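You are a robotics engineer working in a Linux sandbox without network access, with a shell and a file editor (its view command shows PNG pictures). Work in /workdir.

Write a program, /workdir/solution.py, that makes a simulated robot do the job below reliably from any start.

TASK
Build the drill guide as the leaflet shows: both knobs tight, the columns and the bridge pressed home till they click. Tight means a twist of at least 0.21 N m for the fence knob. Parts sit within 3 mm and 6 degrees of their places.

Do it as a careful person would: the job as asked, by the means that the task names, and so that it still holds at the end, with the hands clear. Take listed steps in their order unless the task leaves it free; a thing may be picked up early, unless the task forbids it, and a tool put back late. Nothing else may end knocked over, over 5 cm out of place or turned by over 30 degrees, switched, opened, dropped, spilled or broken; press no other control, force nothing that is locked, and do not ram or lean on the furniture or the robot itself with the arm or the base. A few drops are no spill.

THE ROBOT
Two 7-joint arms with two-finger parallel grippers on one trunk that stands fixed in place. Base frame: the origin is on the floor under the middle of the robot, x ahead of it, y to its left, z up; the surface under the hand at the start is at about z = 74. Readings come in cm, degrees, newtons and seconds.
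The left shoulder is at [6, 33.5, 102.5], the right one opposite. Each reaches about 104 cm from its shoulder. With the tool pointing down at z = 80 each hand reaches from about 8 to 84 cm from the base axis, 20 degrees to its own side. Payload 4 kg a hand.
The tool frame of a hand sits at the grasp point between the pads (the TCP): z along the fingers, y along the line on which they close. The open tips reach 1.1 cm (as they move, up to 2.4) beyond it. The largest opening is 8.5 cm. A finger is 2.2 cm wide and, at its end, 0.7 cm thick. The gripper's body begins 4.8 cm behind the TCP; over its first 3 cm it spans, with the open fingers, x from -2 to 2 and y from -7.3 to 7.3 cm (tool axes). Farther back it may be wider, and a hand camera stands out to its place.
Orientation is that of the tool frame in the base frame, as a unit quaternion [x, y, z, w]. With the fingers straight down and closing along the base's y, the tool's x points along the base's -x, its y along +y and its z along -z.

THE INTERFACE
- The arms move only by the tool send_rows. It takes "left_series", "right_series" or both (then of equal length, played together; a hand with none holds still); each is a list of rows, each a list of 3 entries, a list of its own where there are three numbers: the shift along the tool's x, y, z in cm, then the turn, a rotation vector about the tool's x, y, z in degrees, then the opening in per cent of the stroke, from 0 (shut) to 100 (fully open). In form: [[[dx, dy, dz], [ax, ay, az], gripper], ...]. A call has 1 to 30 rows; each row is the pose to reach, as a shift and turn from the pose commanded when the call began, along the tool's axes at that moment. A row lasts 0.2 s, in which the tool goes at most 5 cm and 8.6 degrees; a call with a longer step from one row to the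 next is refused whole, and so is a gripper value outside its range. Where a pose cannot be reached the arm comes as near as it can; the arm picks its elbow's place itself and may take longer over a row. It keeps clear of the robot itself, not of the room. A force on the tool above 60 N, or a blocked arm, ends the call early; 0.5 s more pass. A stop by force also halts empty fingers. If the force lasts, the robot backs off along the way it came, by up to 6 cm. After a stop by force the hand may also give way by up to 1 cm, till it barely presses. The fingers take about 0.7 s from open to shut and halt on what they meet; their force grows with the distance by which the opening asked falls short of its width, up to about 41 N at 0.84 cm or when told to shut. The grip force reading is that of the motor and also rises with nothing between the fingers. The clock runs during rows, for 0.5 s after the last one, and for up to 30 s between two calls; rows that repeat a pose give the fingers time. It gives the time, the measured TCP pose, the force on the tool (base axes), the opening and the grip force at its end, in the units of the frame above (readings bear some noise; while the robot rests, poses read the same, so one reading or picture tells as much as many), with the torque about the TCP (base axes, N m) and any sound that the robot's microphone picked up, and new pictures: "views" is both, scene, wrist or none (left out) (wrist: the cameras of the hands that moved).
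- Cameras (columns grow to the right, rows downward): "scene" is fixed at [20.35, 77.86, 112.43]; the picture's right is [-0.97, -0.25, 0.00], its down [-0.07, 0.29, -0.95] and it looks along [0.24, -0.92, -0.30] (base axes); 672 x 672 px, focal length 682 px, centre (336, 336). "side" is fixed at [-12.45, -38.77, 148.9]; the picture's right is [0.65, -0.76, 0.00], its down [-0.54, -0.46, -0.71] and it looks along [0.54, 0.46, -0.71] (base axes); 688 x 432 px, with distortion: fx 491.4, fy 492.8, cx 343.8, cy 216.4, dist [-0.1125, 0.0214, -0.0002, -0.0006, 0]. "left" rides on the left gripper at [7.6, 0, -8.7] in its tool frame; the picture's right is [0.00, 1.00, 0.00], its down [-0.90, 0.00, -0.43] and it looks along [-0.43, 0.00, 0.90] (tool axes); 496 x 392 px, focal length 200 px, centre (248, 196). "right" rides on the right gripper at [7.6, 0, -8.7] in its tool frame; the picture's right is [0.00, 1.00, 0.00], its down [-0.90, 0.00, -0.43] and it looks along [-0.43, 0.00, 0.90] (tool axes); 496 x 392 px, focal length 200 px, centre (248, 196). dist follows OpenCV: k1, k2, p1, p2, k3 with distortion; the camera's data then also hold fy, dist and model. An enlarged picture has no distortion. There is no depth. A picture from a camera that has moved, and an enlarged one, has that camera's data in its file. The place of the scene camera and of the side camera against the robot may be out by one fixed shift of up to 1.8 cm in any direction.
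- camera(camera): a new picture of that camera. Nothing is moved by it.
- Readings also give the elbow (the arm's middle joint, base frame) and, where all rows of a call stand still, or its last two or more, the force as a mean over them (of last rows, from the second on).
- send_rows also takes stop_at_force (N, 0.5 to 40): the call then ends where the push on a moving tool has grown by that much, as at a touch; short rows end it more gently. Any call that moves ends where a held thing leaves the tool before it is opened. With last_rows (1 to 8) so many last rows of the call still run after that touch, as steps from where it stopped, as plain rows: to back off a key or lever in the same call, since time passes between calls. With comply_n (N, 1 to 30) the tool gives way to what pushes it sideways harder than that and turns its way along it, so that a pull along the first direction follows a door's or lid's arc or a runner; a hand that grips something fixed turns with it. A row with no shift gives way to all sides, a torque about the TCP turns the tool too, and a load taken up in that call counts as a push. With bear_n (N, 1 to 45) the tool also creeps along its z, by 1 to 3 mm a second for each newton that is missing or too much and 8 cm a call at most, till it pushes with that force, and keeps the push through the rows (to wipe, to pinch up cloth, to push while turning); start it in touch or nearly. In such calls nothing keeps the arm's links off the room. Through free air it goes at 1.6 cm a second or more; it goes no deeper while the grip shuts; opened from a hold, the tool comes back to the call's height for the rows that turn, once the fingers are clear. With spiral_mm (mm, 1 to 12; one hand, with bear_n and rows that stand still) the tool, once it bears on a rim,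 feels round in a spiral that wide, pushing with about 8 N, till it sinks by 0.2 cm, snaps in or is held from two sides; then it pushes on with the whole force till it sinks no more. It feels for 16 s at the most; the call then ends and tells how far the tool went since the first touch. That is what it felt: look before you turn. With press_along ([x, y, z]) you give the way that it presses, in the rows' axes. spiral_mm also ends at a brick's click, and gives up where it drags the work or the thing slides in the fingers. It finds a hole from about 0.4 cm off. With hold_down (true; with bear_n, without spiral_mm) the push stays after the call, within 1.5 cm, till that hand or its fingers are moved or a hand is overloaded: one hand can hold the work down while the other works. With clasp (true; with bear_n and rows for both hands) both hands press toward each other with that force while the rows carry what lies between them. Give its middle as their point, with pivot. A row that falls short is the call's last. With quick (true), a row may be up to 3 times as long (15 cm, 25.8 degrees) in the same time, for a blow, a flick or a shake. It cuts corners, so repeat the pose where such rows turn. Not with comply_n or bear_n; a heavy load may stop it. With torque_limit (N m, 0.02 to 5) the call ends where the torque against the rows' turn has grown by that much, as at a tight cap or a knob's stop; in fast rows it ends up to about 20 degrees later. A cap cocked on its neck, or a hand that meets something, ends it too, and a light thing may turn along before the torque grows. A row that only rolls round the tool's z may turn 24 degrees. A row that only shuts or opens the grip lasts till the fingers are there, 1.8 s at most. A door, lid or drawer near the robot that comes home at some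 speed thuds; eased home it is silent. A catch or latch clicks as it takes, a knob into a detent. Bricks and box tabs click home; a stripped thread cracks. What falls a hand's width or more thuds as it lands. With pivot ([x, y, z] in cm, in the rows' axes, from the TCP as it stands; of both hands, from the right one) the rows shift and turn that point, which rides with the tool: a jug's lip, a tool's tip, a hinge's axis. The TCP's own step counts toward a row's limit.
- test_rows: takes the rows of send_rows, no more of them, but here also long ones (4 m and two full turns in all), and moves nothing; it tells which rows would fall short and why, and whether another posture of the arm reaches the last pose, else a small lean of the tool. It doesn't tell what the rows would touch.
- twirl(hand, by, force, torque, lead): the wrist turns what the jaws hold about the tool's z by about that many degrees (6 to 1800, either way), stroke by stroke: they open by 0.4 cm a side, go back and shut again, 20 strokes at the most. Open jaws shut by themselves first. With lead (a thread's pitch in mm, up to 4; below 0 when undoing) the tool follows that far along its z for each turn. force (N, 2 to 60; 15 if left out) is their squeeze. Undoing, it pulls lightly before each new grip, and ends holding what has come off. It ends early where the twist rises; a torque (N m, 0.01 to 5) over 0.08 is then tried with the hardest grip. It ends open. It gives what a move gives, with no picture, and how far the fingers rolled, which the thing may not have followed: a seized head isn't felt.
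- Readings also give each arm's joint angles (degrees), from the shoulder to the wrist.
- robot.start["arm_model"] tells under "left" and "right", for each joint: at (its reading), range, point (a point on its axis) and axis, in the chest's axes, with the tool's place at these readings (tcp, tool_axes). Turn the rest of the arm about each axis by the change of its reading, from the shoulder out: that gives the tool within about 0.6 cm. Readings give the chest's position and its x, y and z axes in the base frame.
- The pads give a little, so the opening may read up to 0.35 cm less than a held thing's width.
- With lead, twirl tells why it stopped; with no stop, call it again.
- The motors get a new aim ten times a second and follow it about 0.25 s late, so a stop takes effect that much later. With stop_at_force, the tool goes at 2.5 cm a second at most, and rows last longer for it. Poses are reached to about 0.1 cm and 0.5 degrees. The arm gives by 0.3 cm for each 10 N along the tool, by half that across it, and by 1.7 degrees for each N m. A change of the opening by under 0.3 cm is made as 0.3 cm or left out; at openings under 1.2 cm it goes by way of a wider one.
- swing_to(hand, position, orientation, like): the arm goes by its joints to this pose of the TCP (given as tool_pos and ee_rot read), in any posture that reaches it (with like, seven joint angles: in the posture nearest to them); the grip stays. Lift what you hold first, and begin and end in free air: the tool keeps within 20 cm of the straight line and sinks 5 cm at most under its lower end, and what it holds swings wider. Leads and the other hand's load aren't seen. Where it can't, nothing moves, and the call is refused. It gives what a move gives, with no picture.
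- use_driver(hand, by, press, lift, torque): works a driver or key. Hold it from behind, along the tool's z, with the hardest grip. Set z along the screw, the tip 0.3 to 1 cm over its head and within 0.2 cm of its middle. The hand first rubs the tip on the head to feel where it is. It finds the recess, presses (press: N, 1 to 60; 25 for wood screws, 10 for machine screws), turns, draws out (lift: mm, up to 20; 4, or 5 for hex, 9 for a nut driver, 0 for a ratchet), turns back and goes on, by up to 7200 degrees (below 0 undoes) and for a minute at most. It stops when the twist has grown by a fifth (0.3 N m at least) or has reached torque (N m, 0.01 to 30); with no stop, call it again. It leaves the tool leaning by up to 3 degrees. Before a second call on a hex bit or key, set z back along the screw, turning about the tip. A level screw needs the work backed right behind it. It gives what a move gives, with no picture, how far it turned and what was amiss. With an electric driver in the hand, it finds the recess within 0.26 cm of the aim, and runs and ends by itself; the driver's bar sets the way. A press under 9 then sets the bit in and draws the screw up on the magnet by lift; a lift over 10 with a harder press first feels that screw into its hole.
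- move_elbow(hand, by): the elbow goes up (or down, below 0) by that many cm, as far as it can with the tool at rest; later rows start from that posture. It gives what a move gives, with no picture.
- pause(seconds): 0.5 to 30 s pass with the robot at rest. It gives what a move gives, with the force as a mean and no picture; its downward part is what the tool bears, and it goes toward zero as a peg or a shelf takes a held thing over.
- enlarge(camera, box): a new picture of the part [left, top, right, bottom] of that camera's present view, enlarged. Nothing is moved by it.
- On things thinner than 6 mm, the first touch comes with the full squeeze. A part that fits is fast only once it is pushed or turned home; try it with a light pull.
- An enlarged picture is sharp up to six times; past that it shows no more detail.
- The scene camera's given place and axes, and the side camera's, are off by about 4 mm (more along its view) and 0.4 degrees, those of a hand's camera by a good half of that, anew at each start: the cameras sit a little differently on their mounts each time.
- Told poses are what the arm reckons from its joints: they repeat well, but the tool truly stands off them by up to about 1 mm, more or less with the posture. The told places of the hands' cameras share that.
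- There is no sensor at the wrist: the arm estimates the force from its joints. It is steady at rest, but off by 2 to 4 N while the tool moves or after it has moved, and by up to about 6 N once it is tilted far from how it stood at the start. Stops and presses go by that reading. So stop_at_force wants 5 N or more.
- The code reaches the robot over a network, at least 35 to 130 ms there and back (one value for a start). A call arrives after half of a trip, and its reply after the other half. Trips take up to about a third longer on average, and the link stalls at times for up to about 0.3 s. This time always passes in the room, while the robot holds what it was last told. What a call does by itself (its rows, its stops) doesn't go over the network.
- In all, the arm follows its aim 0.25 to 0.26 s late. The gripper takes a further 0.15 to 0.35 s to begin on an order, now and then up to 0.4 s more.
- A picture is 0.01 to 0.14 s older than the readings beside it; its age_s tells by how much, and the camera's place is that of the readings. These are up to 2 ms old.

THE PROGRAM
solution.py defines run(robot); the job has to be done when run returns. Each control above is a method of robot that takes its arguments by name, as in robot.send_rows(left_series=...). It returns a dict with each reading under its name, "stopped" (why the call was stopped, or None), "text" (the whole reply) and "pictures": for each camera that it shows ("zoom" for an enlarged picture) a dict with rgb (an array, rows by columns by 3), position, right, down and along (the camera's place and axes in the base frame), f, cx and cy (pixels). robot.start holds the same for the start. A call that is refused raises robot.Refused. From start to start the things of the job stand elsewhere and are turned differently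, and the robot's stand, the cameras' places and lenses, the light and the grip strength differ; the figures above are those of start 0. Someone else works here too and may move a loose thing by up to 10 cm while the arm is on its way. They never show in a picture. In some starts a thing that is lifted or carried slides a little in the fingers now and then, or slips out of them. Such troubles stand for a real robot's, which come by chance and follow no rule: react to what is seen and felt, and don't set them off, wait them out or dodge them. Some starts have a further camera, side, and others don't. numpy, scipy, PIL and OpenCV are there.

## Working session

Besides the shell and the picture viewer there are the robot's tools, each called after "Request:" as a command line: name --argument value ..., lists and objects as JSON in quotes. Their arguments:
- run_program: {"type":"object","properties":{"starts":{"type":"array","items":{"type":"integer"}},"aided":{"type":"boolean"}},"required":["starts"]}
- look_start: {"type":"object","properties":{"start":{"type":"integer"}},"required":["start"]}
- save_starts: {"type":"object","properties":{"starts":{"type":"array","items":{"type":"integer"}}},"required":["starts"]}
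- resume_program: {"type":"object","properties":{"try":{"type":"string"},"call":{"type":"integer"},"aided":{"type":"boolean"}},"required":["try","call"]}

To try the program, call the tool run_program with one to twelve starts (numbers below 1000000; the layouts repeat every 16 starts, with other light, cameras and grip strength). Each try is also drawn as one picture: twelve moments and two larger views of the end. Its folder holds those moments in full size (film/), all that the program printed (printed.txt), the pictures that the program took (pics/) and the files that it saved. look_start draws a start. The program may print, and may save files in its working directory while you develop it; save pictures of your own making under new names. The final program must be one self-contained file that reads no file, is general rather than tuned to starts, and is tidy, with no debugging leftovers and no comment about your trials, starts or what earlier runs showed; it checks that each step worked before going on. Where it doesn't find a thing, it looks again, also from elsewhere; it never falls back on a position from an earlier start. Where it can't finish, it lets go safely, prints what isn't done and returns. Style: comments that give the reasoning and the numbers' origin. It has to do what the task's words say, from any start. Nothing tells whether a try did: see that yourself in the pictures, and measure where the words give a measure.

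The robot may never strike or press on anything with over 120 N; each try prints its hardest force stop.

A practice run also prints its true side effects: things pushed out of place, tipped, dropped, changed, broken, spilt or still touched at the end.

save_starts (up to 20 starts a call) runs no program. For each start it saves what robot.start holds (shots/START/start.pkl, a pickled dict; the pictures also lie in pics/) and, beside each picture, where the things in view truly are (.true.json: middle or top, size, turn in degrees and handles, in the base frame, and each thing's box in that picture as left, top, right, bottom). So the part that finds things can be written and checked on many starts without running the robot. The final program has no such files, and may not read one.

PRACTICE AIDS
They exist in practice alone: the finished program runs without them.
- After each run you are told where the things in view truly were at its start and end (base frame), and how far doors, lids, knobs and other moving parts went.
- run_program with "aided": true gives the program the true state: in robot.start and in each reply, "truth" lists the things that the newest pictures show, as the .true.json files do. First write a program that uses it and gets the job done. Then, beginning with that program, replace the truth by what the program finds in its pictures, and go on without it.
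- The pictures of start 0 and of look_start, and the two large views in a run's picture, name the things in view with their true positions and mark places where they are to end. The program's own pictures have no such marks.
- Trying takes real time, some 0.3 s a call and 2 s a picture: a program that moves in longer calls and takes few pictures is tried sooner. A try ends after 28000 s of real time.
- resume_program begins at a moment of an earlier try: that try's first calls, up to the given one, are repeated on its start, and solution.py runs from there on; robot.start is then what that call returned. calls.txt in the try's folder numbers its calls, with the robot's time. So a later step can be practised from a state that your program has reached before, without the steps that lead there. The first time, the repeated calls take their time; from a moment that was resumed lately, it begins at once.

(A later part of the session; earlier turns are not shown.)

```bash
cd /workdir/dev; cat g_job.py
```

```text
# ---------------------------------------------------------------------------
# The job
# ---------------------------------------------------------------------------

TABLE = 74.0  # from the task; a touch on the base corrects it
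COLUMN_TOP, CARRIAGE_AT = PLATE + COLUMN.height, np.array([1.5, 0, 5.6])  # the carriage rests on the springs
LUG_TOP = CARRIAGE_AT + LUG_AT + 8.2 * UP
KNOB_START = 3.0  # where a knob stands on the first turn of its thread
SURE = 0.3  # from close by, parts score 0.4 to 0.8 and things mistaken for them under 0.25
HOVER = 1.3  # room under a part over its place, also for one that has slid in the fingers


class Step:
    """A part goes to `at` on the base.

    entry: its height where it first meets what it goes into or onto; mouths: where they meet.
    may_drop: how far above its place it may be let go, being guided from there.
    """

    def __init__(self, kind, at, entry, mouths, may_drop=0.0):
        self.kind, self.seat, self.entry, self.may_drop = kind, pose(at), entry, may_drop
        self.mouths = np.reshape(mouths, (-1, 3))
        self.start = shifted(self.seat, (KNOB_START - at[2]) * UP) if kind is KNOB else self.seat
        self.midway = (self.start + self.seat) / 2

    def has(self, T):
        """Whether a pose on the base is the part's place, to the task's 3 mm and 6 degrees, screwed down or not."""
        offs = [off_seat(self.kind, T, place) for place in (self.start, self.midway, self.seat)]
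        return any(shift < 0.3 and turn < 6 for shift, turn in offs)


COLUMN_TOPS = [at + COLUMN_TOP * UP for at in COLUMN_AT]
# The leaflet's steps 2 to 9; step 1, the base, lies ready. Of two places the one farther from the rack comes first.
STEPS = [
    Step(FENCE, (-4.8, 0, PLATE - 1.0), STUD - 1.0, [at + STUD * UP for at in STUD_AT]),
    Step(BUSH, BUSH_AT + (PLATE - 1.1) * UP, PLATE, BUSH_AT + PLATE * UP, 0.55),
    *[Step(KNOB, at + (PLATE + 1.2) * UP, STUD, at + STUD * UP) for at in STUD_AT],
    *[Step(COLUMN, at + PLATE * UP, BOSS, at + BOSS * UP) for at in COLUMN_AT],
    *[Step(SEAT, at + BOSS * UP, COLUMN_TOP, at + COLUMN_TOP * UP, 8.0) for at in COLUMN_AT],
    *[Step(SPRING, at + (BOSS + SEAT.height) * UP, COLUMN_TOP, at + COLUMN_TOP * UP, 6.0) for at in COLUMN_AT],
    Step(CARRIAGE, CARRIAGE_AT, COLUMN_TOP - 5.2, COLUMN_TOPS, 1.0),
    Step(RING, COLUMN_AT[0] + LUG_TOP * UP, COLUMN_TOP, COLUMN_TOPS[0], 2.5),
    Step(STOP, LUG_TOP - 4.5 * UP, LUG_TOP[2], LUG_TOP, 2.0),
    Step(BRIDGE, (1.5, 0, COLUMN_TOP - 1.0), COLUMN_TOP, COLUMN_TOPS),
]
LEVEL = (0.02, 0.02)  # the base lies flat: its slack in degrees about x and y


def off_seat(kind, T, seat):
    """How far a part is from a place, in cm and degrees, spins and turnings that change nothing aside."""
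    shift = norm(apply(T, kind.middle) - apply(seat, kind.middle))
    if not kind.round:
        return shift, norm(rotvec(seat[:3, :3].T @ T[:3, :3]))
    tilt = tilt_of(inv(seat) @ T)
    return shift, min(tilt, 180 - tilt) if kind.reversible else tilt


class Job:
    def __init__(self, robot):
        self.rig, self.bench = Rig(robot), Bench(TABLE)
        self.hands = [Hand(self.rig, name) for name in ("left", "right")]
        self.active = self.hands[0]
        self.views = []  # the latest close views of the part that is next
        self.turned = 0  # how far the knob that was put on last has been run down

    # -- getting about

    def fly_to(self, hand, goal, opening=None):
        poses, rising = route(Space(self.bench), hand, goal)
        # The fingers open only once they are up and clear.
        later = hand.opening if opening is None else opening
        hand.fly(poses, [hand.opening] * rising + [later] * (len(poses) - rising))
        # Rolling the tool lets the elbow wander, which uses up the wrist's range.
        if abs(hand.swivel() - 15) > 45:
            self.rig.call("move_elbow", hand=hand.name, by=25)
            hand.fly([goal])

    def park(self, hand):
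        if not near(hand.aim, hand.rest, 2, 20):
            self.fly_to(hand, hand.rest)

    def travel(self, hand, goal, opening=None):
        for other in self.hands:
            if other is not hand:
                self.park(other)
        self.active = hand
        self.fly_to(hand, goal, opening)

    def look_at(self, target, radius, count=2, without=()):
        """Pictures of a place from different sides, by the hand that is at work unless it is across the board."""
        space, others = Space(self.bench), self.bench.bodies(without)
        for hand in sorted(self.hands, key=lambda h: -h.side * target[1] - 20 * (h is self.active)):
            views = []
            for tool in lookouts(space, hand, target, radius, count, others):
                self.travel(hand, tool)
                views.append(hand.look(around(target, radius)))
            if views:
                return views
        raise Trouble("no camera can be brought to the place")

    # -- the first look round

    def station(self, hand, eye, target, spin):
        """Brings the camera to a place given from the base, or nearer to the robot if that is out of reach."""
        centre = self.bench.base[:3, 3]
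        tools = np.array([viewpoint(centre + eye - [back, 0, 0], centre + target, spin) for back in range(0, 30, 2)])
        self.travel(hand, tools[(hand.leeway(tools) > 0).argmax()])

    def base_view(self, hand):
        corners = [(x, y, z) for x in (-7, 7) for y in (-9.5, 9.5) for z in (0, 3)]
        return hand.look(self.bench.base[:3, 3] + corners)

    def overview(self, hand):
        """Pictures of the hand's half of the bench from three sides, and of the base from the same places."""
        wide, of_base, s = [], [], hand.side
        for eye, target, spin in (((-15, 14 * s, 33), (-2, 17 * s, 0), 90), ((12, 10 * s, 31), (8, 14 * s, 0), 180),
                                  ((-3, 30 * s, 33), (0, 16 * s, 0), 265)):
            self.station(hand, np.array(eye), np.array(target), spin * s)
            # The part of the picture above the fingers, in two halves for twice the detail.
            wide += [hand.snap([0, 0, 256, 232]), hand.snap([240, 0, 496, 232])]
            of_base.append(self.base_view(hand))
        return wide, of_base

    def touch_base(self, hand):
        """The height of the board, felt on the base's plate between bush hole and edge."""
        spot = apply(self.bench.base, [4.2, 0, PLATE]) + tip_of(0) * UP
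        self.travel(hand, self.upright_over(hand, spot + 1.5 * UP), 0.0)
        if hand.feel(shifted(hand.aim, -3 * UP), 0.15):
            raise Trouble("the fingers did not meet the base")
        return hand.pose()[2, 3] - tip_of(0) - PLATE

    def upright_over(self, hand, point):
        """A pose with the tool straight down at a point, spun as little as is handy from where it is."""
        spins = np.arange(-180, 180, 15.0)
        tools = pose(point, aimed([0, 0, 0], lean_and_spin(hand.aim[:3, :3])[1] + spins))
        crowded = Space(self.bench).shortfall(tools, 0.0, 0.0) > 0
        return tools[(awkwardness(hand, tools) + abs(spins) / 300 + 5 * crowded).argmin()]

    def survey(self):
        """Finds the base, trues the cameras on it, and lists the parts and what stands round them."""
        bench = self.bench
        wide = [hand.view(self.rig.call("camera", camera=hand.name)["pictures"][hand.name]) for hand in self.hands]
        if bench.find_base(wide) < 0.15:
            raise Trouble("the base is not in sight")
        of_base = []
        for hand in sorted(self.hands, key=lambda h: abs(h.pose()[1, 3] - bench.base[1, 3])):
            # Until the bench is mapped, the hands keep above the height of the columns in their rack.
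            bench.clutter[:] = bench.base[2, 3] + COLUMN.height
            bench.clutter[norm(bench.grid.points()[..., :2] - bench.base[:2, 3]) < 18] = 0
            views = self.overview(hand)
            wide, of_base = wide + views[0], of_base + views[1]
            for eye, spin in (((3, 3 * hand.side, 21), 220), ((-7, -3 * hand.side, 20), 50)):
                self.station(hand, np.array(eye), UP, spin * hand.side)
                of_base.append(self.base_view(hand))
            board = bench.base[:3, 3] + Grid((-16, -26), (12, 26), 1.0).points().reshape(-1, 3)
            seen = [sample(v.rgb, v.project(board[v.shows(board)])[None])[0] for v in views[0]]
            hand.lens.gains = (BOARD_RGB / np.median(np.vstack(seen), 0)).astype(np.float32)
        bench.find_base(wide)
        bench.base, borne = calibrate(of_base, bench.base, 0.3)
        if borne < 0.3:
            raise Trouble("the views of the base don't agree")
        bench.base[2, 3] = self.touch_base(self.active)
        bench.base, _ = calibrate(of_base, bench.base, 0.005)
        if not bench.find_board(wide):
            raise Trouble("the parts board is not in sight")
        bench.find_clutter(wide)
        bench.loose = []
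        for family in FAMILIES:
            bench.find_parts(family, wide)

    def seek_base(self):
        """Looks for the base from high up, turning the cameras to several parts of the bench."""
        for hand, y in itertools.product(self.hands, (15, -5)):
            self.travel(hand, viewpoint(np.array([38, y * hand.side, 114]), np.array([48, 0, TABLE]), 180 * hand.side))
            if self.bench.find_base([hand.snap([0, 0, 496, 392])]) >= 0.15:
                return

    # -- finding things afresh

    def measure_guide(self, views, shift, turn, others=()):
        """Fits the base and what is on it, if it has moved by no more than this. Tells whether it was found."""
        guide, slack = Guide(self.bench.built), (shift, shift, 0.01, *LEVEL, turn)
        others = list(others) + self.bench.fixed + [part.body for part in self.bench.loose]
        T, _ = settle(guide, self.bench.base, views, slack, others)
        T, borne = fit_pose(guide, T, views, slack, others, prior=self.bench.base)
        if borne > 0.28:
            self.bench.base = T
        return borne > 0.28

    def find_guide(self):
        """Measures the base anew, wherever it has been pushed or turned to."""
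        bench = self.bench
        views = self.look_at(bench.base[:3, 3] + 2 * UP, 11)
        if not self.measure_guide(views, 0.6, 4.0):
            views += self.look_at(bench.base[:3, 3], 19)
            if not (bench.find_base(views) and self.measure_guide(views, 0.6, 4.0)):
                raise Trouble("the base is not to be seen")

    def inspect(self, suspect, seat):
        """Looks closely at what was taken for a part. Gives the part, or its look-alike, that fits best there."""
        bench, kind = self.bench, suspect.kind
        self.views = self.look_at(suspect.middle, kind.radius + 2.5, without=[suspect])
        bench.loose.remove(suspect)
        grid = Grid(suspect.middle - kind.radius - 3, suspect.middle + kind.radius + 3, 0.2)
        guesses = [suspect.T] + [seat] * int(norm(seat[:2, 3] - suspect.T[:2, 3]) < 4)
        found = [part for rival in next(family for family in FAMILIES if kind in family) if bench.missing(rival)
                 for part in bench.search(rival, self.views, grid, more=guesses if rival is kind else ())[:1]]
        return max(found + [Part(kind, suspect.T, 0.0)], key=lambda p: p.score + 0.05 * (p.kind is kind))

    def locate(self, kind, seat):
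        """A loose part of the kind, just seen from close by. It looks wider and wider for one that is gone."""
        bench, rejected = self.bench, []
        family = next(family for family in FAMILIES if kind in family)
        for _ in range(7):
            suspects = [part for part in bench.loose if part.kind is kind]
            if not suspects:
                bench.find_parts(family, sum((self.overview(hand)[0] for hand in self.hands), []), rejected)
                if bench.missing(kind) == kind.count - sum(k is kind for k, _ in bench.built):
                    break
                continue
            suspect = min(suspects, key=lambda p: norm(p.middle - bench.base[:3, 3]) + 30 * (p.score < 0.3))
            part = self.inspect(suspect, seat)
            if part.score > SURE:
                bench.loose.append(part)
                if part.kind is kind:
                    return part
                continue
            rejected.append(part)
            if suspect.score > SURE:  # it was there: someone has moved it, by 10 cm at most, or it has rolled
                bench.find_parts(family, self.look_at(suspect.middle, 13 + kind.radius / 2, 3), rejected)
        part = max([p for p in rejected if p.kind is kind], key=lambda p: p.score, default=None)
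        if part is None or part.score < 0.6 * SURE:
            raise Trouble(f"no {kind.name} is to be seen")
        bench.loose.append(part)
        self.views = []
        return part

    # -- taking and putting

    def take(self, part, plan):
        hand, kind, opening = plan.hand, part.kind, plan.width + 2 * plan.gap
        # It stops with the tips short of the part, to look whether the part is still there.
        skin = apply(inv(plan.grasp), kind.shape.skin()[0])
        top = skin[(abs(skin[:, 0]) < 2) & (abs(skin[:, 1]) < 4), 2].min()
        self.travel(hand, part.T @ plan.grasp @ pose(-np.clip(tip_of(plan.width) - top + 1.5, 3, 7) * UP), opening)
        view, others = hand.look(around(part.middle, kind.radius + 1)), self.bench.bodies([part])
        if scored(kind, part.T, [view], others, (0.15, 0.15, 0.1, 2, 2, 2)).score < 0.4 * min(part.score, 0.5):
            raise Trouble(f"the {kind.name} is no longer where it was seen")
        views = [view] + [v for v in self.views if v.lens is hand.lens]
        part.T, _ = fit_pose(kind.shape, part.T, views, (0.15, 0.15, 0.04, 1, 1, 2), others, reaches=(0.15, 0.1, 0.07))
        tool = part.T @ plan.grasp
        hand.go(tool @ pose(-3 * UP))
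        if not hand.feel(tool, 0.4):
            if norm(hand.pose()[:3, 3] - tool[:3, 3]) > 0.4:
                raise Trouble(f"the fingers met something on their way to the {kind.name}")
            hand.go(hand.aim @ pose(-0.08 * UP))
        hand.jaws(0.0)
        if not -0.45 < hand.width() - plan.width < 0.35:
            hand.jaws(opening)
            raise Trouble(f"the fingers closed to {hand.width():.1f} cm, not on the {kind.name}")
        # The pads have brought the part into their middle and square to them.
        T = inv(hand.pose()) @ part.T
        T[1] = inv(plan.grasp)[1]
        u, _, vt = np.linalg.svd(T[:3, :3])
        hand.held, hand.held_width, hand.source = Part(kind, pose(T[:3, 3], u @ vt)), hand.width(), part.T
        self.bench.loose.remove(part)
        # What stands upright may be in a holder and goes straight up; what lies may be under an edge.
        hand.go(shifted(hand.aim, 2 * UP) if tilt_of(part.T) < 20 else hand.aim @ pose(-2 * UP))

    def measure_hold(self, hand, views):
        """Fits the part in the fingers.

        One viewpoint tells its depth poorly, so its height in the fingers is trusted unless it has plainly slid.
        """
        held, tool, others = hand.held, hand.pose(), self.bench.bodies()
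        shape, T, axes = held.kind.shape, tool @ held.T, tool[:3, :3]
        firm, borne = fit_pose(shape, T, views, (0.15, 0.05, 0.05, 0.7, 2, 1), others, axes)
        slack = (0.5, 0.08, 1.0, 1, 15, 1.5)
        slid, _ = settle(shape, T, views, slack, others, axes)
        slid, slid_borne = fit_pose(shape, slid, views, (0.15, 0.05, 0.6, 0.7, 10, 1), others, axes, prior=T)
        held.T = inv(tool) @ (slid if slid_borne > 1.2 * borne + 0.02 else firm)
        return max(borne, slid_borne)

    def let_go(self, hand, T):
        """Opens the fingers and backs off. The part is then taken to be at T."""
        self.bench.loose.append(Part(hand.held.kind, T))
        hand.held = None
        hand.jaws(hand.held_width + 2 * RELEASE_GAP)
        hand.go(hand.aim @ pose(-3 * UP))

    def lay_down(self, hand, goal):
        """Sets the held part down at a pose on the bench."""
        # A holder is 4.5 deep at the most.
        self.travel(hand, shifted(goal, (5 if tilt_of(goal) < 20 else 2) * UP) @ inv(hand.held.T))
        middle = apply(hand.pose() @ hand.held.T, hand.held.kind.middle)
        self.measure_hold(hand, [hand.look(around(middle, hand.held.kind.radius + 1))])
        tool = goal @ inv(hand.held.T)
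        hand.go(shifted(tool, (hand.aim[2, 3] - tool[2, 3]) * UP))
        hand.feel(shifted(tool, -0.1 * UP))
        self.let_go(hand, hand.pose() @ hand.held.T)

    def play_of(self, step, views, load):
        """How far the step's mouths lie from where the guide as a whole puts them: its parts have some play."""
        bench, shifts = self.bench, []
        for mouth, (kind, seat) in itertools.product(step.mouths, bench.built):
            local, T = apply(inv(seat), mouth), bench.base @ seat
            if kind in (COLUMN, CARRIAGE) and kind.shape.distance(local, False) < 0.05:
                others = [body for body in bench.bodies() if not np.allclose(body[1], T)] + [load]
                seen, _ = fit_pose(kind.shape, T, views, (0.1, 0.1, 0.01, 0.3, 0.3, 0.3), others, reaches=(0.12, 0.07))
                shifts.append(apply(seen, local) - apply(T, local))
        return np.clip(np.mean(shifts or [0 * UP], 0), -0.15, 0.15) * [1, 1, 0]

    def insert(self, step, plan):
        """Lines the held part up over its place by picture and lowers it by feel."""
        hand, bench, kind = plan.hand, self.bench, step.kind
        seat = inv(bench.base) @ plan.goal
        rise, offset = step.entry - step.start[2, 3], 0 * UP

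        def tool_at(height):
            return shifted(bench.base @ seat, offset + height * UP) @ inv(hand.held.T)

        def above():
            return hand.pose()[2, 3] - tool_at(0)[2, 3]

        self.travel(hand, tool_at(rise + HOVER))
        # The fits leave 0.5 mm of play, and the arm misses by up to 1. The picture is least sure along the
        # tool's x, so further tries go that way first.
        for aside in ((0, 0), (0, 0), (-0.1, 0), (0.1, 0), (0, 0.08), (0, -0.08), (-0.2, 0), (0.2, 0)):
            T = hand.pose() @ hand.held.T
            mouth = min(apply(bench.base, step.mouths), key=lambda p: norm(p - (hand.pose() @ CAMERA)[:3, 3]))
            views = [hand.look(around([mouth, mouth + HOVER * UP], 2.4)),
                     hand.look(np.vstack([around(mouth, 5), apply(T, np.vstack(kind.shape.corners()))]))]
            if self.measure_hold(hand, views) < 0.15:
                raise Trouble(f"the {kind.name} can't be made out in the fingers")
            load = kind.shape, hand.pose() @ hand.held.T
            if not self.measure_guide(views, 0.25, 1.0, [load]):
                raise Trouble("the base is no longer where it was seen")
            offset = self.play_of(step, views, load) + rot_z(yaw_of(hand.aim)) @ [*aside, 0]
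            hand.go(tool_at(rise + 0.5))
            if hand.feel(tool_at(rise - 0.5), 0.15):
                # Well in, a stop means that the part rubs; it is guided there and may be pushed a little harder.
                for force in (6, 8, 10):
                    if (hand.feel(tool_at(plan.drop - 0.1 * (plan.drop == 0)), 0.4, force)
                            or not plan.drop + 0.4 < above() < rise - 1.0):
                        break
            if above() < plan.drop + 0.4:
                break
            hand.go(shifted(hand.aim, (rise + HOVER - above()) * UP))
        else:
            raise Trouble(f"the {kind.name} doesn't go in")
        if kind in (COLUMN, BRIDGE) and tilt_of(hand.aim) > 170:
            hand.press(28)
            hand.play(leg(hand.aim, shifted(hand.aim, 0.8 * UP)))
        self.let_go(hand, bench.base @ step.start)

    def recover(self):
        """After a trouble: puts back what is still held, notes where a lost part fell, and finds the base."""
        for hand in self.hands:
            if hand.held and not hand.has_lost():
                try:
                    self.lay_down(hand, hand.source)
                except Trouble as trouble:
                    print(f"  {trouble}")
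            if hand.has_lost():
                T, kind, hand.held = hand.pose() @ hand.held.T, hand.held.kind, None
                fall = apply(T, kind.shape.skin()[0])[:, 2].min() - self.bench.floor.max()
                self.bench.loose.append(Part(kind, shifted(T, -fall * UP)))

    # -- fastening

    def hold_base(self, hand, busy):
        """Presses the base down with one hand. Its own weight holds it against only about 0.3 N m."""
        tool = steadying_pose(self.bench, hand, busy)
        self.fly_to(hand, shifted(tool, UP), 0.0)
        if hand.feel(shifted(tool, -UP), 0.15):
            raise Trouble("the fingers did not meet the base")
        hand.press(20, hold_down=True, press_along=(-UP @ tool[:3, :3]).tolist())

    def tighten(self, step):
        """Runs a knob down with the hand on its side, and tightens it while the other hand holds the base."""
        hand, helper = sorted(self.hands, key=lambda h: -h.side * step.seat[1, 3])
        spinner = Spinner(hand, apply(self.bench.base, step.seat[:3, 3]))
        self.travel(hand, spinner.at(0, -3), spinner.opening)
        try:
            if not hand.feel(spinner.at(0), 0.4):
                raise Trouble("the fingers met something on their way to the knob")
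            while self.turned < RUN_DOWN:
                self.turned = self.turned + LONG_STROKE if spinner.long_stroke() else RUN_DOWN
            # For the short strokes the camera, which juts out by 10 cm, is turned away from the other hand.
            start = min(range(0, LONG_STROKE - SHORT_STROKE + 1, 20),
                        key=lambda a: spinner.at(a + SHORT_STROKE / 2)[:2, 0] @ [0.5, helper.side])
            spinner.roll(start + SHORT_STROKE)
            self.hold_base(helper, [spinner.at(start + share * SHORT_STROKE) for share in (0, 0.5, 1)])
            spinner.finish(start)
        finally:
            spinner.open()
            if not near(helper.aim, helper.rest, 2, 20):
                helper.go(shifted(helper.aim, 5 * UP))
                self.park(helper)
            hand.go(shifted(hand.aim, 3 * UP))

    def press_home(self, step, clicks):
        """Presses with the shut finger tips over each column till the part has clicked."""
        hand, top = self.active, step.seat[2, 3] + step.kind.height
        for force, mouth in itertools.product((30, 42), step.mouths):
            if self.rig.clicks > clicks:
                return
            spot = apply(self.bench.base, [*mouth[:2], top + tip_of(0)])
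            self.travel(hand, self.upright_over(hand, spot + 1.5 * UP), 0.0)
            if hand.feel(shifted(hand.aim, -1.9 * UP), 0.15):
                raise Trouble(f"the finger tips did not meet the {step.kind.name}")
            hand.press(force)
            hand.go(shifted(hand.aim, 5 * UP))
        if self.rig.clicks == clicks:
            raise Trouble(f"the {step.kind.name} doesn't click")

    # -- checking

    def sits(self, step, expected):
        """Looks whether a part that is on the list of loose ones is in its place. Gives it, as it was seen."""
        bench, kind = self.bench, step.kind
        part = min((p for p in bench.loose if p.kind is kind),
                   key=lambda p: off_seat(kind, p.T, bench.base @ expected))
        for count in (1, 3):
            views = self.look_at(apply(bench.base @ expected, kind.middle), max(kind.radius + 1.5, 7), count, [part])
            if not self.measure_guide(views, 0.4, 3.0):
                self.find_guide()
            part.T, others = bench.base @ expected, bench.bodies([part])
            slack = (0.08, 0.08, 0.6 if kind is KNOB else 0.4, 3, 3, 1)
            seen = scored(kind, settle(kind.shape, part.T, views, slack, others)[0], views, others, slack)
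            if seen.score > 0.6 * SURE and step.has(inv(bench.base) @ seen.T):
                part.T = seen.T
                return part
        return None

    # -- the whole

    def bring(self, step):
        """Moves a part toward its place. Tells whether it should be there now."""
        goal = self.bench.base @ step.start
        part = self.locate(step.kind, goal)
        if step.has(inv(self.bench.base) @ part.T):
            return True
        hands = [(hand, 0.3 * (hand is not self.active)) for hand in self.hands]
        plan, direct = plan_for(self.bench, part, goal, step.may_drop, hands)
        self.take(part, plan)
        self.turned = 0
        if direct:
            self.insert(step, plan)
        else:
            self.lay_down(plan.hand, plan.goal)
        return direct

    def do(self, step):
        bench, kind, clicks, placed = self.bench, step.kind, self.rig.clicks, False
        for _ in range(10):
            try:
                part = placed and self.sits(step, step.start)
                if not part:
                    placed = False
                    placed = self.bring(step)
                    continue
                if kind is KNOB:
                    self.tighten(step)
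                    # One view tells the height to about 2 mm; a knob that is jammed on the first turn stands 6 higher.
                    if not self.sits(step, step.seat) or off_seat(kind, part.T, bench.base @ step.seat)[0] > 0.4:
                        raise Trouble("the knob is not down on the fence")
                elif kind in (COLUMN, BRIDGE):
                    self.press_home(step, clicks)
                bench.loose.remove(part)
                bench.built.append((kind, step.seat))
                return
            except Trouble as trouble:
                print(f"{kind.name}: {trouble}")
                self.recover()
        raise Trouble(f"the {kind.name} is not in its place")

    def begin(self):
        for _ in range(3):
            try:
                return self.survey()
            except Trouble as trouble:
                print(trouble)
                self.seek_base()
        raise Trouble("the bench could not be made out")

    def build(self):
        self.begin()
        for step in STEPS:
            self.do(step)

    def withdraw(self):
        self.recover()
        for hand in sorted(self.hands, key=lambda h: h is not self.active):
            self.park(hand)


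def run(robot):
    job = Job(robot)
    try:
        job.build()
        print("The drill guide is built.")
    except Trouble as trouble:
        print(f"Stopped: {trouble}. Not done: " + ", ".join(s.kind.name for s in STEPS[len(job.bench.built):]))
    try:
        job.withdraw()
    except Trouble as trouble:
        print(f"The hands could not be drawn back: {trouble}")
```

```bash
cd /workdir/dev; cat g_knob.py; cat e_arm.py
```

```text
# ---------------------------------------------------------------------------
# Screwing a knob down
# ---------------------------------------------------------------------------

KNOB_WIDTH = 2.8
RUN_DOWN = 2080  # degrees: a knob goes 0.6 cm down a 1 mm thread, so it meets the fence after 2160
LONG_STROKE, SHORT_STROKE = 260, 60  # the wrist has some 270 degrees to give


class Spinner:
    """A hand that stands upright over a knob and turns it in strokes of the wrist."""

    def __init__(self, hand, seat):
        # With the tips 0.8 over the fence, the pads cover the knob's head all the way down.
        tools = pose(seat + (0.8 + tip_of(KNOB_WIDTH)) * UP, aimed([0, 0, 0], np.arange(0, 360, 5.0)))
        self.first = tools[abs(hand.side * hand.joints(tools, 15)[3] + 135).argmin()]  # the wrist wound back
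        self.hand, self.angle, self.grip, self.opening = hand, 0.0, 0.0, KNOB_WIDTH + 2 * RELEASE_GAP

    def at(self, angle, down=0.0):
        return shifted(self.first @ pose(R=rot_z(angle)), -down * UP)

    def roll(self, end, stride=23.0, down=0.0, **options):
        """Rolls the tool to an angle. Tells whether it got there."""
        angles = np.linspace(self.angle, end, max(int(np.ceil(abs(end - self.angle) / stride)), 1) + 1)[1:]
        arrived = self.hand.play([self.at(angle, down) for angle in angles], **options)
        self.angle = end if arrived else (rotvec(self.first[:3, :3].T @ self.hand.aim[:3, :3])[2] + 40) % 360 - 40
        return arrived

    def shut(self):
        hand = self.hand
        hand.jaws(self.grip)
        if abs(hand.width() - KNOB_WIDTH) > 0.4:
            raise Trouble("the knob is not between the fingers")
        # At 36 N the pads slip at about 0.4 N m, which spares the thread. The full force takes 0.84 cm of squeeze.
        if not self.grip and hand.read("grip_force") > 38:
            self.grip = hand.width() - 0.84 * 36 / hand.read("grip_force")
            hand.jaws(self.grip)

    def open(self):
        self.hand.jaws(self.opening)

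    def long_stroke(self):
        """Turns a knob that runs free. Tells whether it still does."""
        self.roll(0)
        self.shut()
        # 0.45 cm of give in the arm bears down with some 10 N: the thread takes, and the base stays.
        self.hand.play([self.at(0, 0.2), self.at(0, 0.4)])
        free = self.roll(LONG_STROKE, down=0.45, torque_limit=0.28)
        self.open()
        return free

    def twists(self, angles):
        """The twist read at each of the angles. Each reading errs afresh by some 0.07 N m."""
        readings = []
        for angle in angles:
            if not self.roll(angle):
                raise Trouble("the wrist stopped on the knob")
            readings.append(self.hand.read("moment")[2])
        return readings

    def finish(self, start):
        """Turns in short strokes till the twist stands, well over the 0.21 N m that count as tight.

        The twist grows by only 0.1 N m in 30 degrees, and it peaks for a moment where the knob catches on
        the fence. So it is taken as a mean over a stroke, against that of the empty way back, and twice.
        """
        idle, firm = [], 0
        for _ in range(20):
            idle += self.twists(start + np.linspace(0.75, 0, 4) * SHORT_STROKE)
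            self.shut()
            held = self.twists(start + np.linspace(0.125, 1, 8) * SHORT_STROKE)
            self.open()
            firm += np.mean(held) - np.mean(idle) > 0.26
            if firm == 2:
                return
        raise Trouble("the knob doesn't come tight")


def steadying_pose(bench, hand, busy):
    """A pose with the shut finger tips just over the base's plate, clear of the other hand's `busy` poses."""
    space, s = Space(bench), hand.side
    spots = apply(bench.base, [(4.8, 6.5 * s, PLATE + 0.3), (-1.6, 7.5 * s, PLATE + 0.3)])
    turns = np.array([aimed(rot_z(s * azimuth) @ [0, lean, 0], spin) for lean in (12, 22, 32)
                      for azimuth in (45, 90, 135) for spin in range(0, 360, 20)])
    fingers, tips = finger_points(0.0, 0.0), tip_of(0) * turns[:, :, 2] * [1, 1, 0]
    tips[:, 2] = (turns[:, 2] @ fingers.T).min(1)
    tools = np.vstack([pose(spot - tips, turns) for spot in spots])
    costs = awkwardness(hand, tools) + space.crowding(shifted(tools, 0.3 * UP), 0.0, 0.0)
    costs[space.shortfall(tools, 0.0, 0.0) > 0] = np.inf
    other = Shape(finger_boxes(KNOB_WIDTH, RELEASE_GAP) + HAND_BODY)
    for tool in tools[np.argsort(costs)[:np.isfinite(costs).sum()]]:
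        points = np.vstack([apply(tool, np.vstack([fingers, BODY_POINTS])) + rise * UP for rise in (0, 6, 12, 18)])
        if all(other.distance(apply(inv(T), points), False).min() > 2.5 for T in busy):
            return tool
    raise Trouble("the other hand finds no room to hold the base")


# ---------------------------------------------------------------------------
# The arms
# ---------------------------------------------------------------------------

DOWN = np.diag([-1.0, 1.0, -1.0])  # the tool pointing down and closing along y
# The hand camera in the tool's frame, as the robot's description gives it (columns: right, down, along).
CAMERA = pose([7.6, 0, -8.7], np.array([[0, 1, 0], [-0.902, 0, -0.4314], [-0.4314, 0, 0.902]]).T)
FOCAL, PICTURE = 200.0, np.array([496, 392])
STROKE = 8.5
UPPER_ARM, FOREARM, WRIST = 42.1, 31.45, 30.95  # from the joints' points in robot.start["arm_model"]


def tip_of(width):
    """How far the finger tips reach past the TCP: 2.4 nearly shut and 1.1 open, as they swing on links."""
    return 2.4 - 5.7 * (1 - np.sqrt(1 - ((width / 2 - 0.6) / 5.7) ** 2))


def finger_boxes(width, gap):
    """The fingers in the tool's frame, as pictures show them, swept from a width to `gap` more on each side."""
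    tip, inner, outer = tip_of(width), width / 2, width / 2 + gap
    spans = [(1.1, inner, outer + 0.75, tip - 3.75, tip),  # pad: half thickness, from and to in y, from and to in z
             (0.8, inner, outer + 1.35, tip - 3.9, tip - 0.65),  # its back
             (1.4, inner + 0.1, outer + 1.3, tip - 6.2, tip - 3.8),  # its joint
             (1.8, inner + 0.1, outer + 1.2, -7, tip - 6.1),  # inner link
             (0.85, outer, outer + 3.3, tip - 6.2, tip - 4.3),  # knuckle
             (0.6, outer, min(outer + 4.8, 7.3), -9, tip - 6)]  # outer link
    return [box(-half, half, s * y0, s * y1, z0, z1) for half, y0, y1, z0, z1 in spans for s in (-1, 1)]


# Behind the fingers: palm, hinges, plug, camera and its bracket, a second module, the wrist.
HAND_BODY = [box(-1.25, 1.25, -4.3, 4.3, -10.3, -4.8), box(-2, 2, -3, 3, -8.7, -6.8),
             box(-5.4, -2.9, -1.4, 1.4, -12, -8.3), box(6.4, 9.9, -1.3, 1.3, -11.6, -8.3),
             box(3.7, 7, -1, 1, -12.5, -10.2), box(3, 7, -4.6, 4.6, -16.2, -13.7),
             disc(7.7, -22, -10.1), disc(9.5, -36, -22)]


def lattice(prisms, step):
    """Points on the prisms' surfaces, with their corners."""
    points = []
    for s in prisms:
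        half = s.core + s.radius
        spans = [(s.centre[k] - half[k], s.centre[k] + half[k]) for k in (0, 1)] + [(s.z0, s.z1)]
        axes = [np.linspace(a, b, int(np.ceil((b - a) / (step * (2 if s.radius else 1)))) + 1) for a, b in spans]
        p = np.array(list(itertools.product(*axes)))
        p = p[((p == p.min(0)) | (p == p.max(0))).any(1)]
        if s.radius:
            p[:, :2] *= np.minimum(1, s.radius / np.maximum(norm(p[:, :2]), 0.1))[:, None]
        points.append(p)
    return np.vstack(points)


BODY_POINTS = lattice(HAND_BODY, 1.3)


@functools.lru_cache(None)
def finger_points(width, gap):
    boxes = finger_boxes(width, gap)
    return np.vstack([lattice([b], 0.6 if k < 4 else 1.0) for k, b in enumerate(boxes)])


@functools.lru_cache(None)
def gripper(width):
    """What of the gripper stands in its camera's view."""
    return Shape(finger_boxes(width, 0) + HAND_BODY[:2])


class Trouble(Exception):
    """A step did not go as planned; the text says what was seen or felt."""


def aimed(lean, spin):
    """The tool's rotation when it is spun about its axis and then leant (a level rotation vector)."""
    return rot(lean) @ rot_z(spin) @ DOWN


def lean_and_spin(R):
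    leant = rot_between(-UP, R[:, 2])
    return rotvec(leant), yaw_of(leant.T @ R @ DOWN)


def leg(a, b, winding=0, step=3.5, turn=8.0):
    """Poses after a up to b, a row apart, with `winding` extra turns about the tool's axis."""
    (lean_a, spin_a), (lean_b, spin_b) = lean_and_spin(a[:3, :3]), lean_and_spin(b[:3, :3])
    spin = wrap(spin_b - spin_a) + 360 * winding
    shift = b[:3, 3] - a[:3, 3]
    count = int(max(norm(shift) / step, np.hypot(spin, norm(lean_b - lean_a)) / turn)) + 1
    while True:
        part = np.arange(count + 1)[:, None] / count
        turns = aimed(lean_a + part * (lean_b - lean_a), spin_a + part[:, 0] * spin)
        if norm(rotvec(np.swapaxes(turns[:-1], 1, 2) @ turns[1:])).max() <= turn:
            return list(pose(a[:3, 3] + part * shift, turns)[1:])
        count += 1


class Rig:
    """The robot and its latest readings."""

    def __init__(self, robot):
        self.robot, self.reading = robot, dict(robot.start)
        self.clicks = 0

    def call(self, name, **arguments):
        try:
            reply = getattr(self.robot, name)(**arguments)
        except self.robot.Refused as reason:
            raise Trouble(f"the robot refused a move ({reason})") from reason
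        self.reading.update(reply)
        self.clicks += sum(line.count("snap") + line.count("click")
                           for line in reply["text"].splitlines() if line.startswith("heard"))
        return reply


class Hand:
    """One arm with its gripper and camera."""

    def __init__(self, rig, name):
        self.rig, self.name, self.side = rig, name, 1 if name == "left" else -1
        model = rig.reading["arm_model"][name]
        self.shoulder = np.add(rig.reading["chest position"], np.array(model["point"][1]) @ rig.reading["chest axes"])
        self.aim = self.pose()  # the pose last commanded, from which the next rows count
        self.opening = STROKE
        self.lens = Lens()
        self.rest = pose([36, 42 * self.side, 104], aimed([0, 0, 0], 110 * self.side))  # clear of the board
        self.held = None  # a Part, with its pose in the tool's frame
        self.held_width, self.source = 0.0, None  # the opening on it, and the pose from which it was taken

    def read(self, what):
        return np.array(self.rig.reading[f"{self.name}_{what}"], float)

    def pose(self):
        return pose(self.read("tool_pos"), Rotation.from_quat(self.read("ee_rot")).as_matrix())

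    def width(self):
        return float(self.read("gripper_width"))

    # -- what the arm can reach

    def elbow_circle(self, tools):
        """The wrist, and the centre and two radii (up, outward) of the circle on which the elbow lies."""
        wrist = tools[..., :3, 3] - WRIST * tools[..., :3, 2]
        reach, way = norm(wrist - self.shoulder)[..., None], unit(wrist - self.shoulder)
        along = (UPPER_ARM ** 2 - FOREARM ** 2 + reach ** 2) / (2 * reach)
        radius = np.sqrt(np.maximum(UPPER_ARM ** 2 - along ** 2, 1e-3))
        return (wrist, self.shoulder + along * way,
                radius * unit(UP - way * way[..., 2:]), radius * unit(np.cross(UP, way)) * self.side)

    def swivel(self):
        """How far the elbow now stands outward from its highest place."""
        _, centre, up, out = self.elbow_circle(self.pose())
        arm = self.read("elbow") - centre
        return np.degrees(np.arctan2(arm @ out, arm @ up))

    def joints(self, tools, swivel):
        """Joints 4 to 7 (elbow and wrist), the ones that come to their ends over a table."""
        wrist, centre, up, out = self.elbow_circle(tools)
        elbow = centre + up * np.cos(np.radians(swivel)) + out * np.sin(np.radians(swivel))
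        upper, fore, z = unit(elbow - self.shoulder), unit(wrist - elbow), tools[..., :3, 2]
        hinge, knuckle = unit(np.cross(upper, fore)), unit(np.cross(fore, z))
        return (angle_about(upper, fore, hinge), angle_about(hinge, knuckle, fore) * self.side,
                angle_about(fore, z, knuckle), angle_about(knuckle, -tools[..., :3, 1], z) * self.side)

    def leeway(self, tools):
        """Degrees to spare at the tightest joint. The arm picks its own elbow, so two places are tried."""
        spare = np.inf
        for swivel in (5, 30):
            j4, j5, j6, j7 = self.joints(tools, swivel)
            # The ends are 145, 175, 117 and 175; a stretched elbow or wrist is singular. By swinging
            # its elbow the arm gains some 45 degrees of roll, so the last joint never quite rules a pose out.
            spare = np.minimum.reduce([spare + 0 * j4, 140 - j4, j4 - 18, 160 - abs(j5), 113 - j6, j6 - 20,
                                       (190 - abs(j7)) / 4])
        return spare

    def turning_leg(self, a, b):
        """A leg from a to b that winds the way which keeps the last joint off its ends."""
        def roll(path):
            j7 = self.joints(np.array([self.pose(), a] + path), 15)[3]
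            return abs(np.unwrap(np.append(self.read("joint angles")[6], j7), period=360)[-1])
        return min((leg(a, b, winding) for winding in (0, -1, 1)), key=roll)

    # -- moving

    def play(self, poses, openings=None, **options):
        """Sends poses as rows. Tells whether they all ran."""
        openings = [self.opening] * len(poses) if openings is None else openings
        for first in range(0, len(poses), 30):
            steps = inv(self.aim) @ np.array(poses[first:first + 30])
            rows = [[T[:3, 3].tolist(), rotvec(T[:3, :3]).tolist(), float(np.clip(100 * w / STROKE, 0, 100))]
                    for T, w in zip(steps, openings[first:])]
            reply = self.rig.call("send_rows", **{f"{self.name}_series": rows}, **options)
            self.aim, self.opening = poses[first + len(rows) - 1], openings[first + len(rows) - 1]
            cut = bool(reply["stopped"]) or "out of reach" in reply["text"]
            if cut or "bear_n" in options:
                self.aim = self.pose()
            if cut:
                return False
        return True

    def fly(self, poses, openings=None):
        """Plays poses through free air and makes sure that the tool got there."""
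        arrived = self.play(poses + poses[-1:], openings and openings + openings[-1:])
        self.check_hold()
        if not arrived:
            raise Trouble(f"the {self.name} hand stopped on its way ({self.rig.reading['stopped'] or 'out of reach'})")
        # After a press the robot's own aim differs from ours; in free air the tool's pose shows it.
        if not near(self.pose(), self.aim, 0.25, 1.2):
            self.aim = self.pose()
            self.play(leg(self.aim, poses[-1]) + poses[-1:])

    def go(self, goal):
        self.fly(leg(self.aim, goal))

    def feel(self, goal, step=0.3, force=6.0):
        """Goes slowly toward the goal. Tells whether it got there without a touch."""
        arrived = self.play(leg(self.aim, goal, step=step, turn=2.0), stop_at_force=force)
        self.check_hold()
        return arrived

    def press(self, force, **options):
        """Pushes along the tool for two seconds."""
        self.play([self.aim] * 10, bear_n=force, **options)

    def has_lost(self):
        return self.held is not None and self.width() < self.held_width - 0.6

    def check_hold(self):
        if self.has_lost():
            raise Trouble(f"the {self.held.kind.name} has left the fingers")

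    def jaws(self, opening):
        self.play([self.aim], [opening])

    # -- looking

    def view(self, picture):
        return View(picture, self.lens, [(gripper(round(self.width(), 1)), self.pose())])

    def snap(self, box):
        return self.view(self.rig.call("enlarge", camera=self.name, box=[int(v) for v in box])["pictures"]["zoom"])

    def look(self, points):
        """A picture enlarged on the given points."""
        q = apply(inv(self.pose() @ CAMERA @ self.lens.mount), points)
        pixels = np.clip(PICTURE / 2 + FOCAL * q[:, :2] / np.maximum(q[:, 2:], 1), 0, PICTURE)
        low, high = pixels.min(0), pixels.max(0)
        size = PICTURE * np.clip(((high - low) / PICTURE).max(), 1 / 6, 1)  # no more detail past six times
        corner = np.clip((low + high - size) / 2, 0, PICTURE - size)
        return self.snap(np.append(corner, corner + size))


def viewpoint(eye, target, spin):
    """The tool's pose that has the camera at `eye` and the target in the part clear of the fingers."""
    R = aimed(rotvec(rot_between(-UP, unit(target - eye))), spin)
    return pose(eye - R @ CAMERA[:3, 3], R)


def around(points, margin):
    """The points, spread by a margin every way."""
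    return (np.reshape(points, (-1, 1, 3)) + margin * np.vstack([np.eye(3), -np.eye(3)])).reshape(-1, 3)
```

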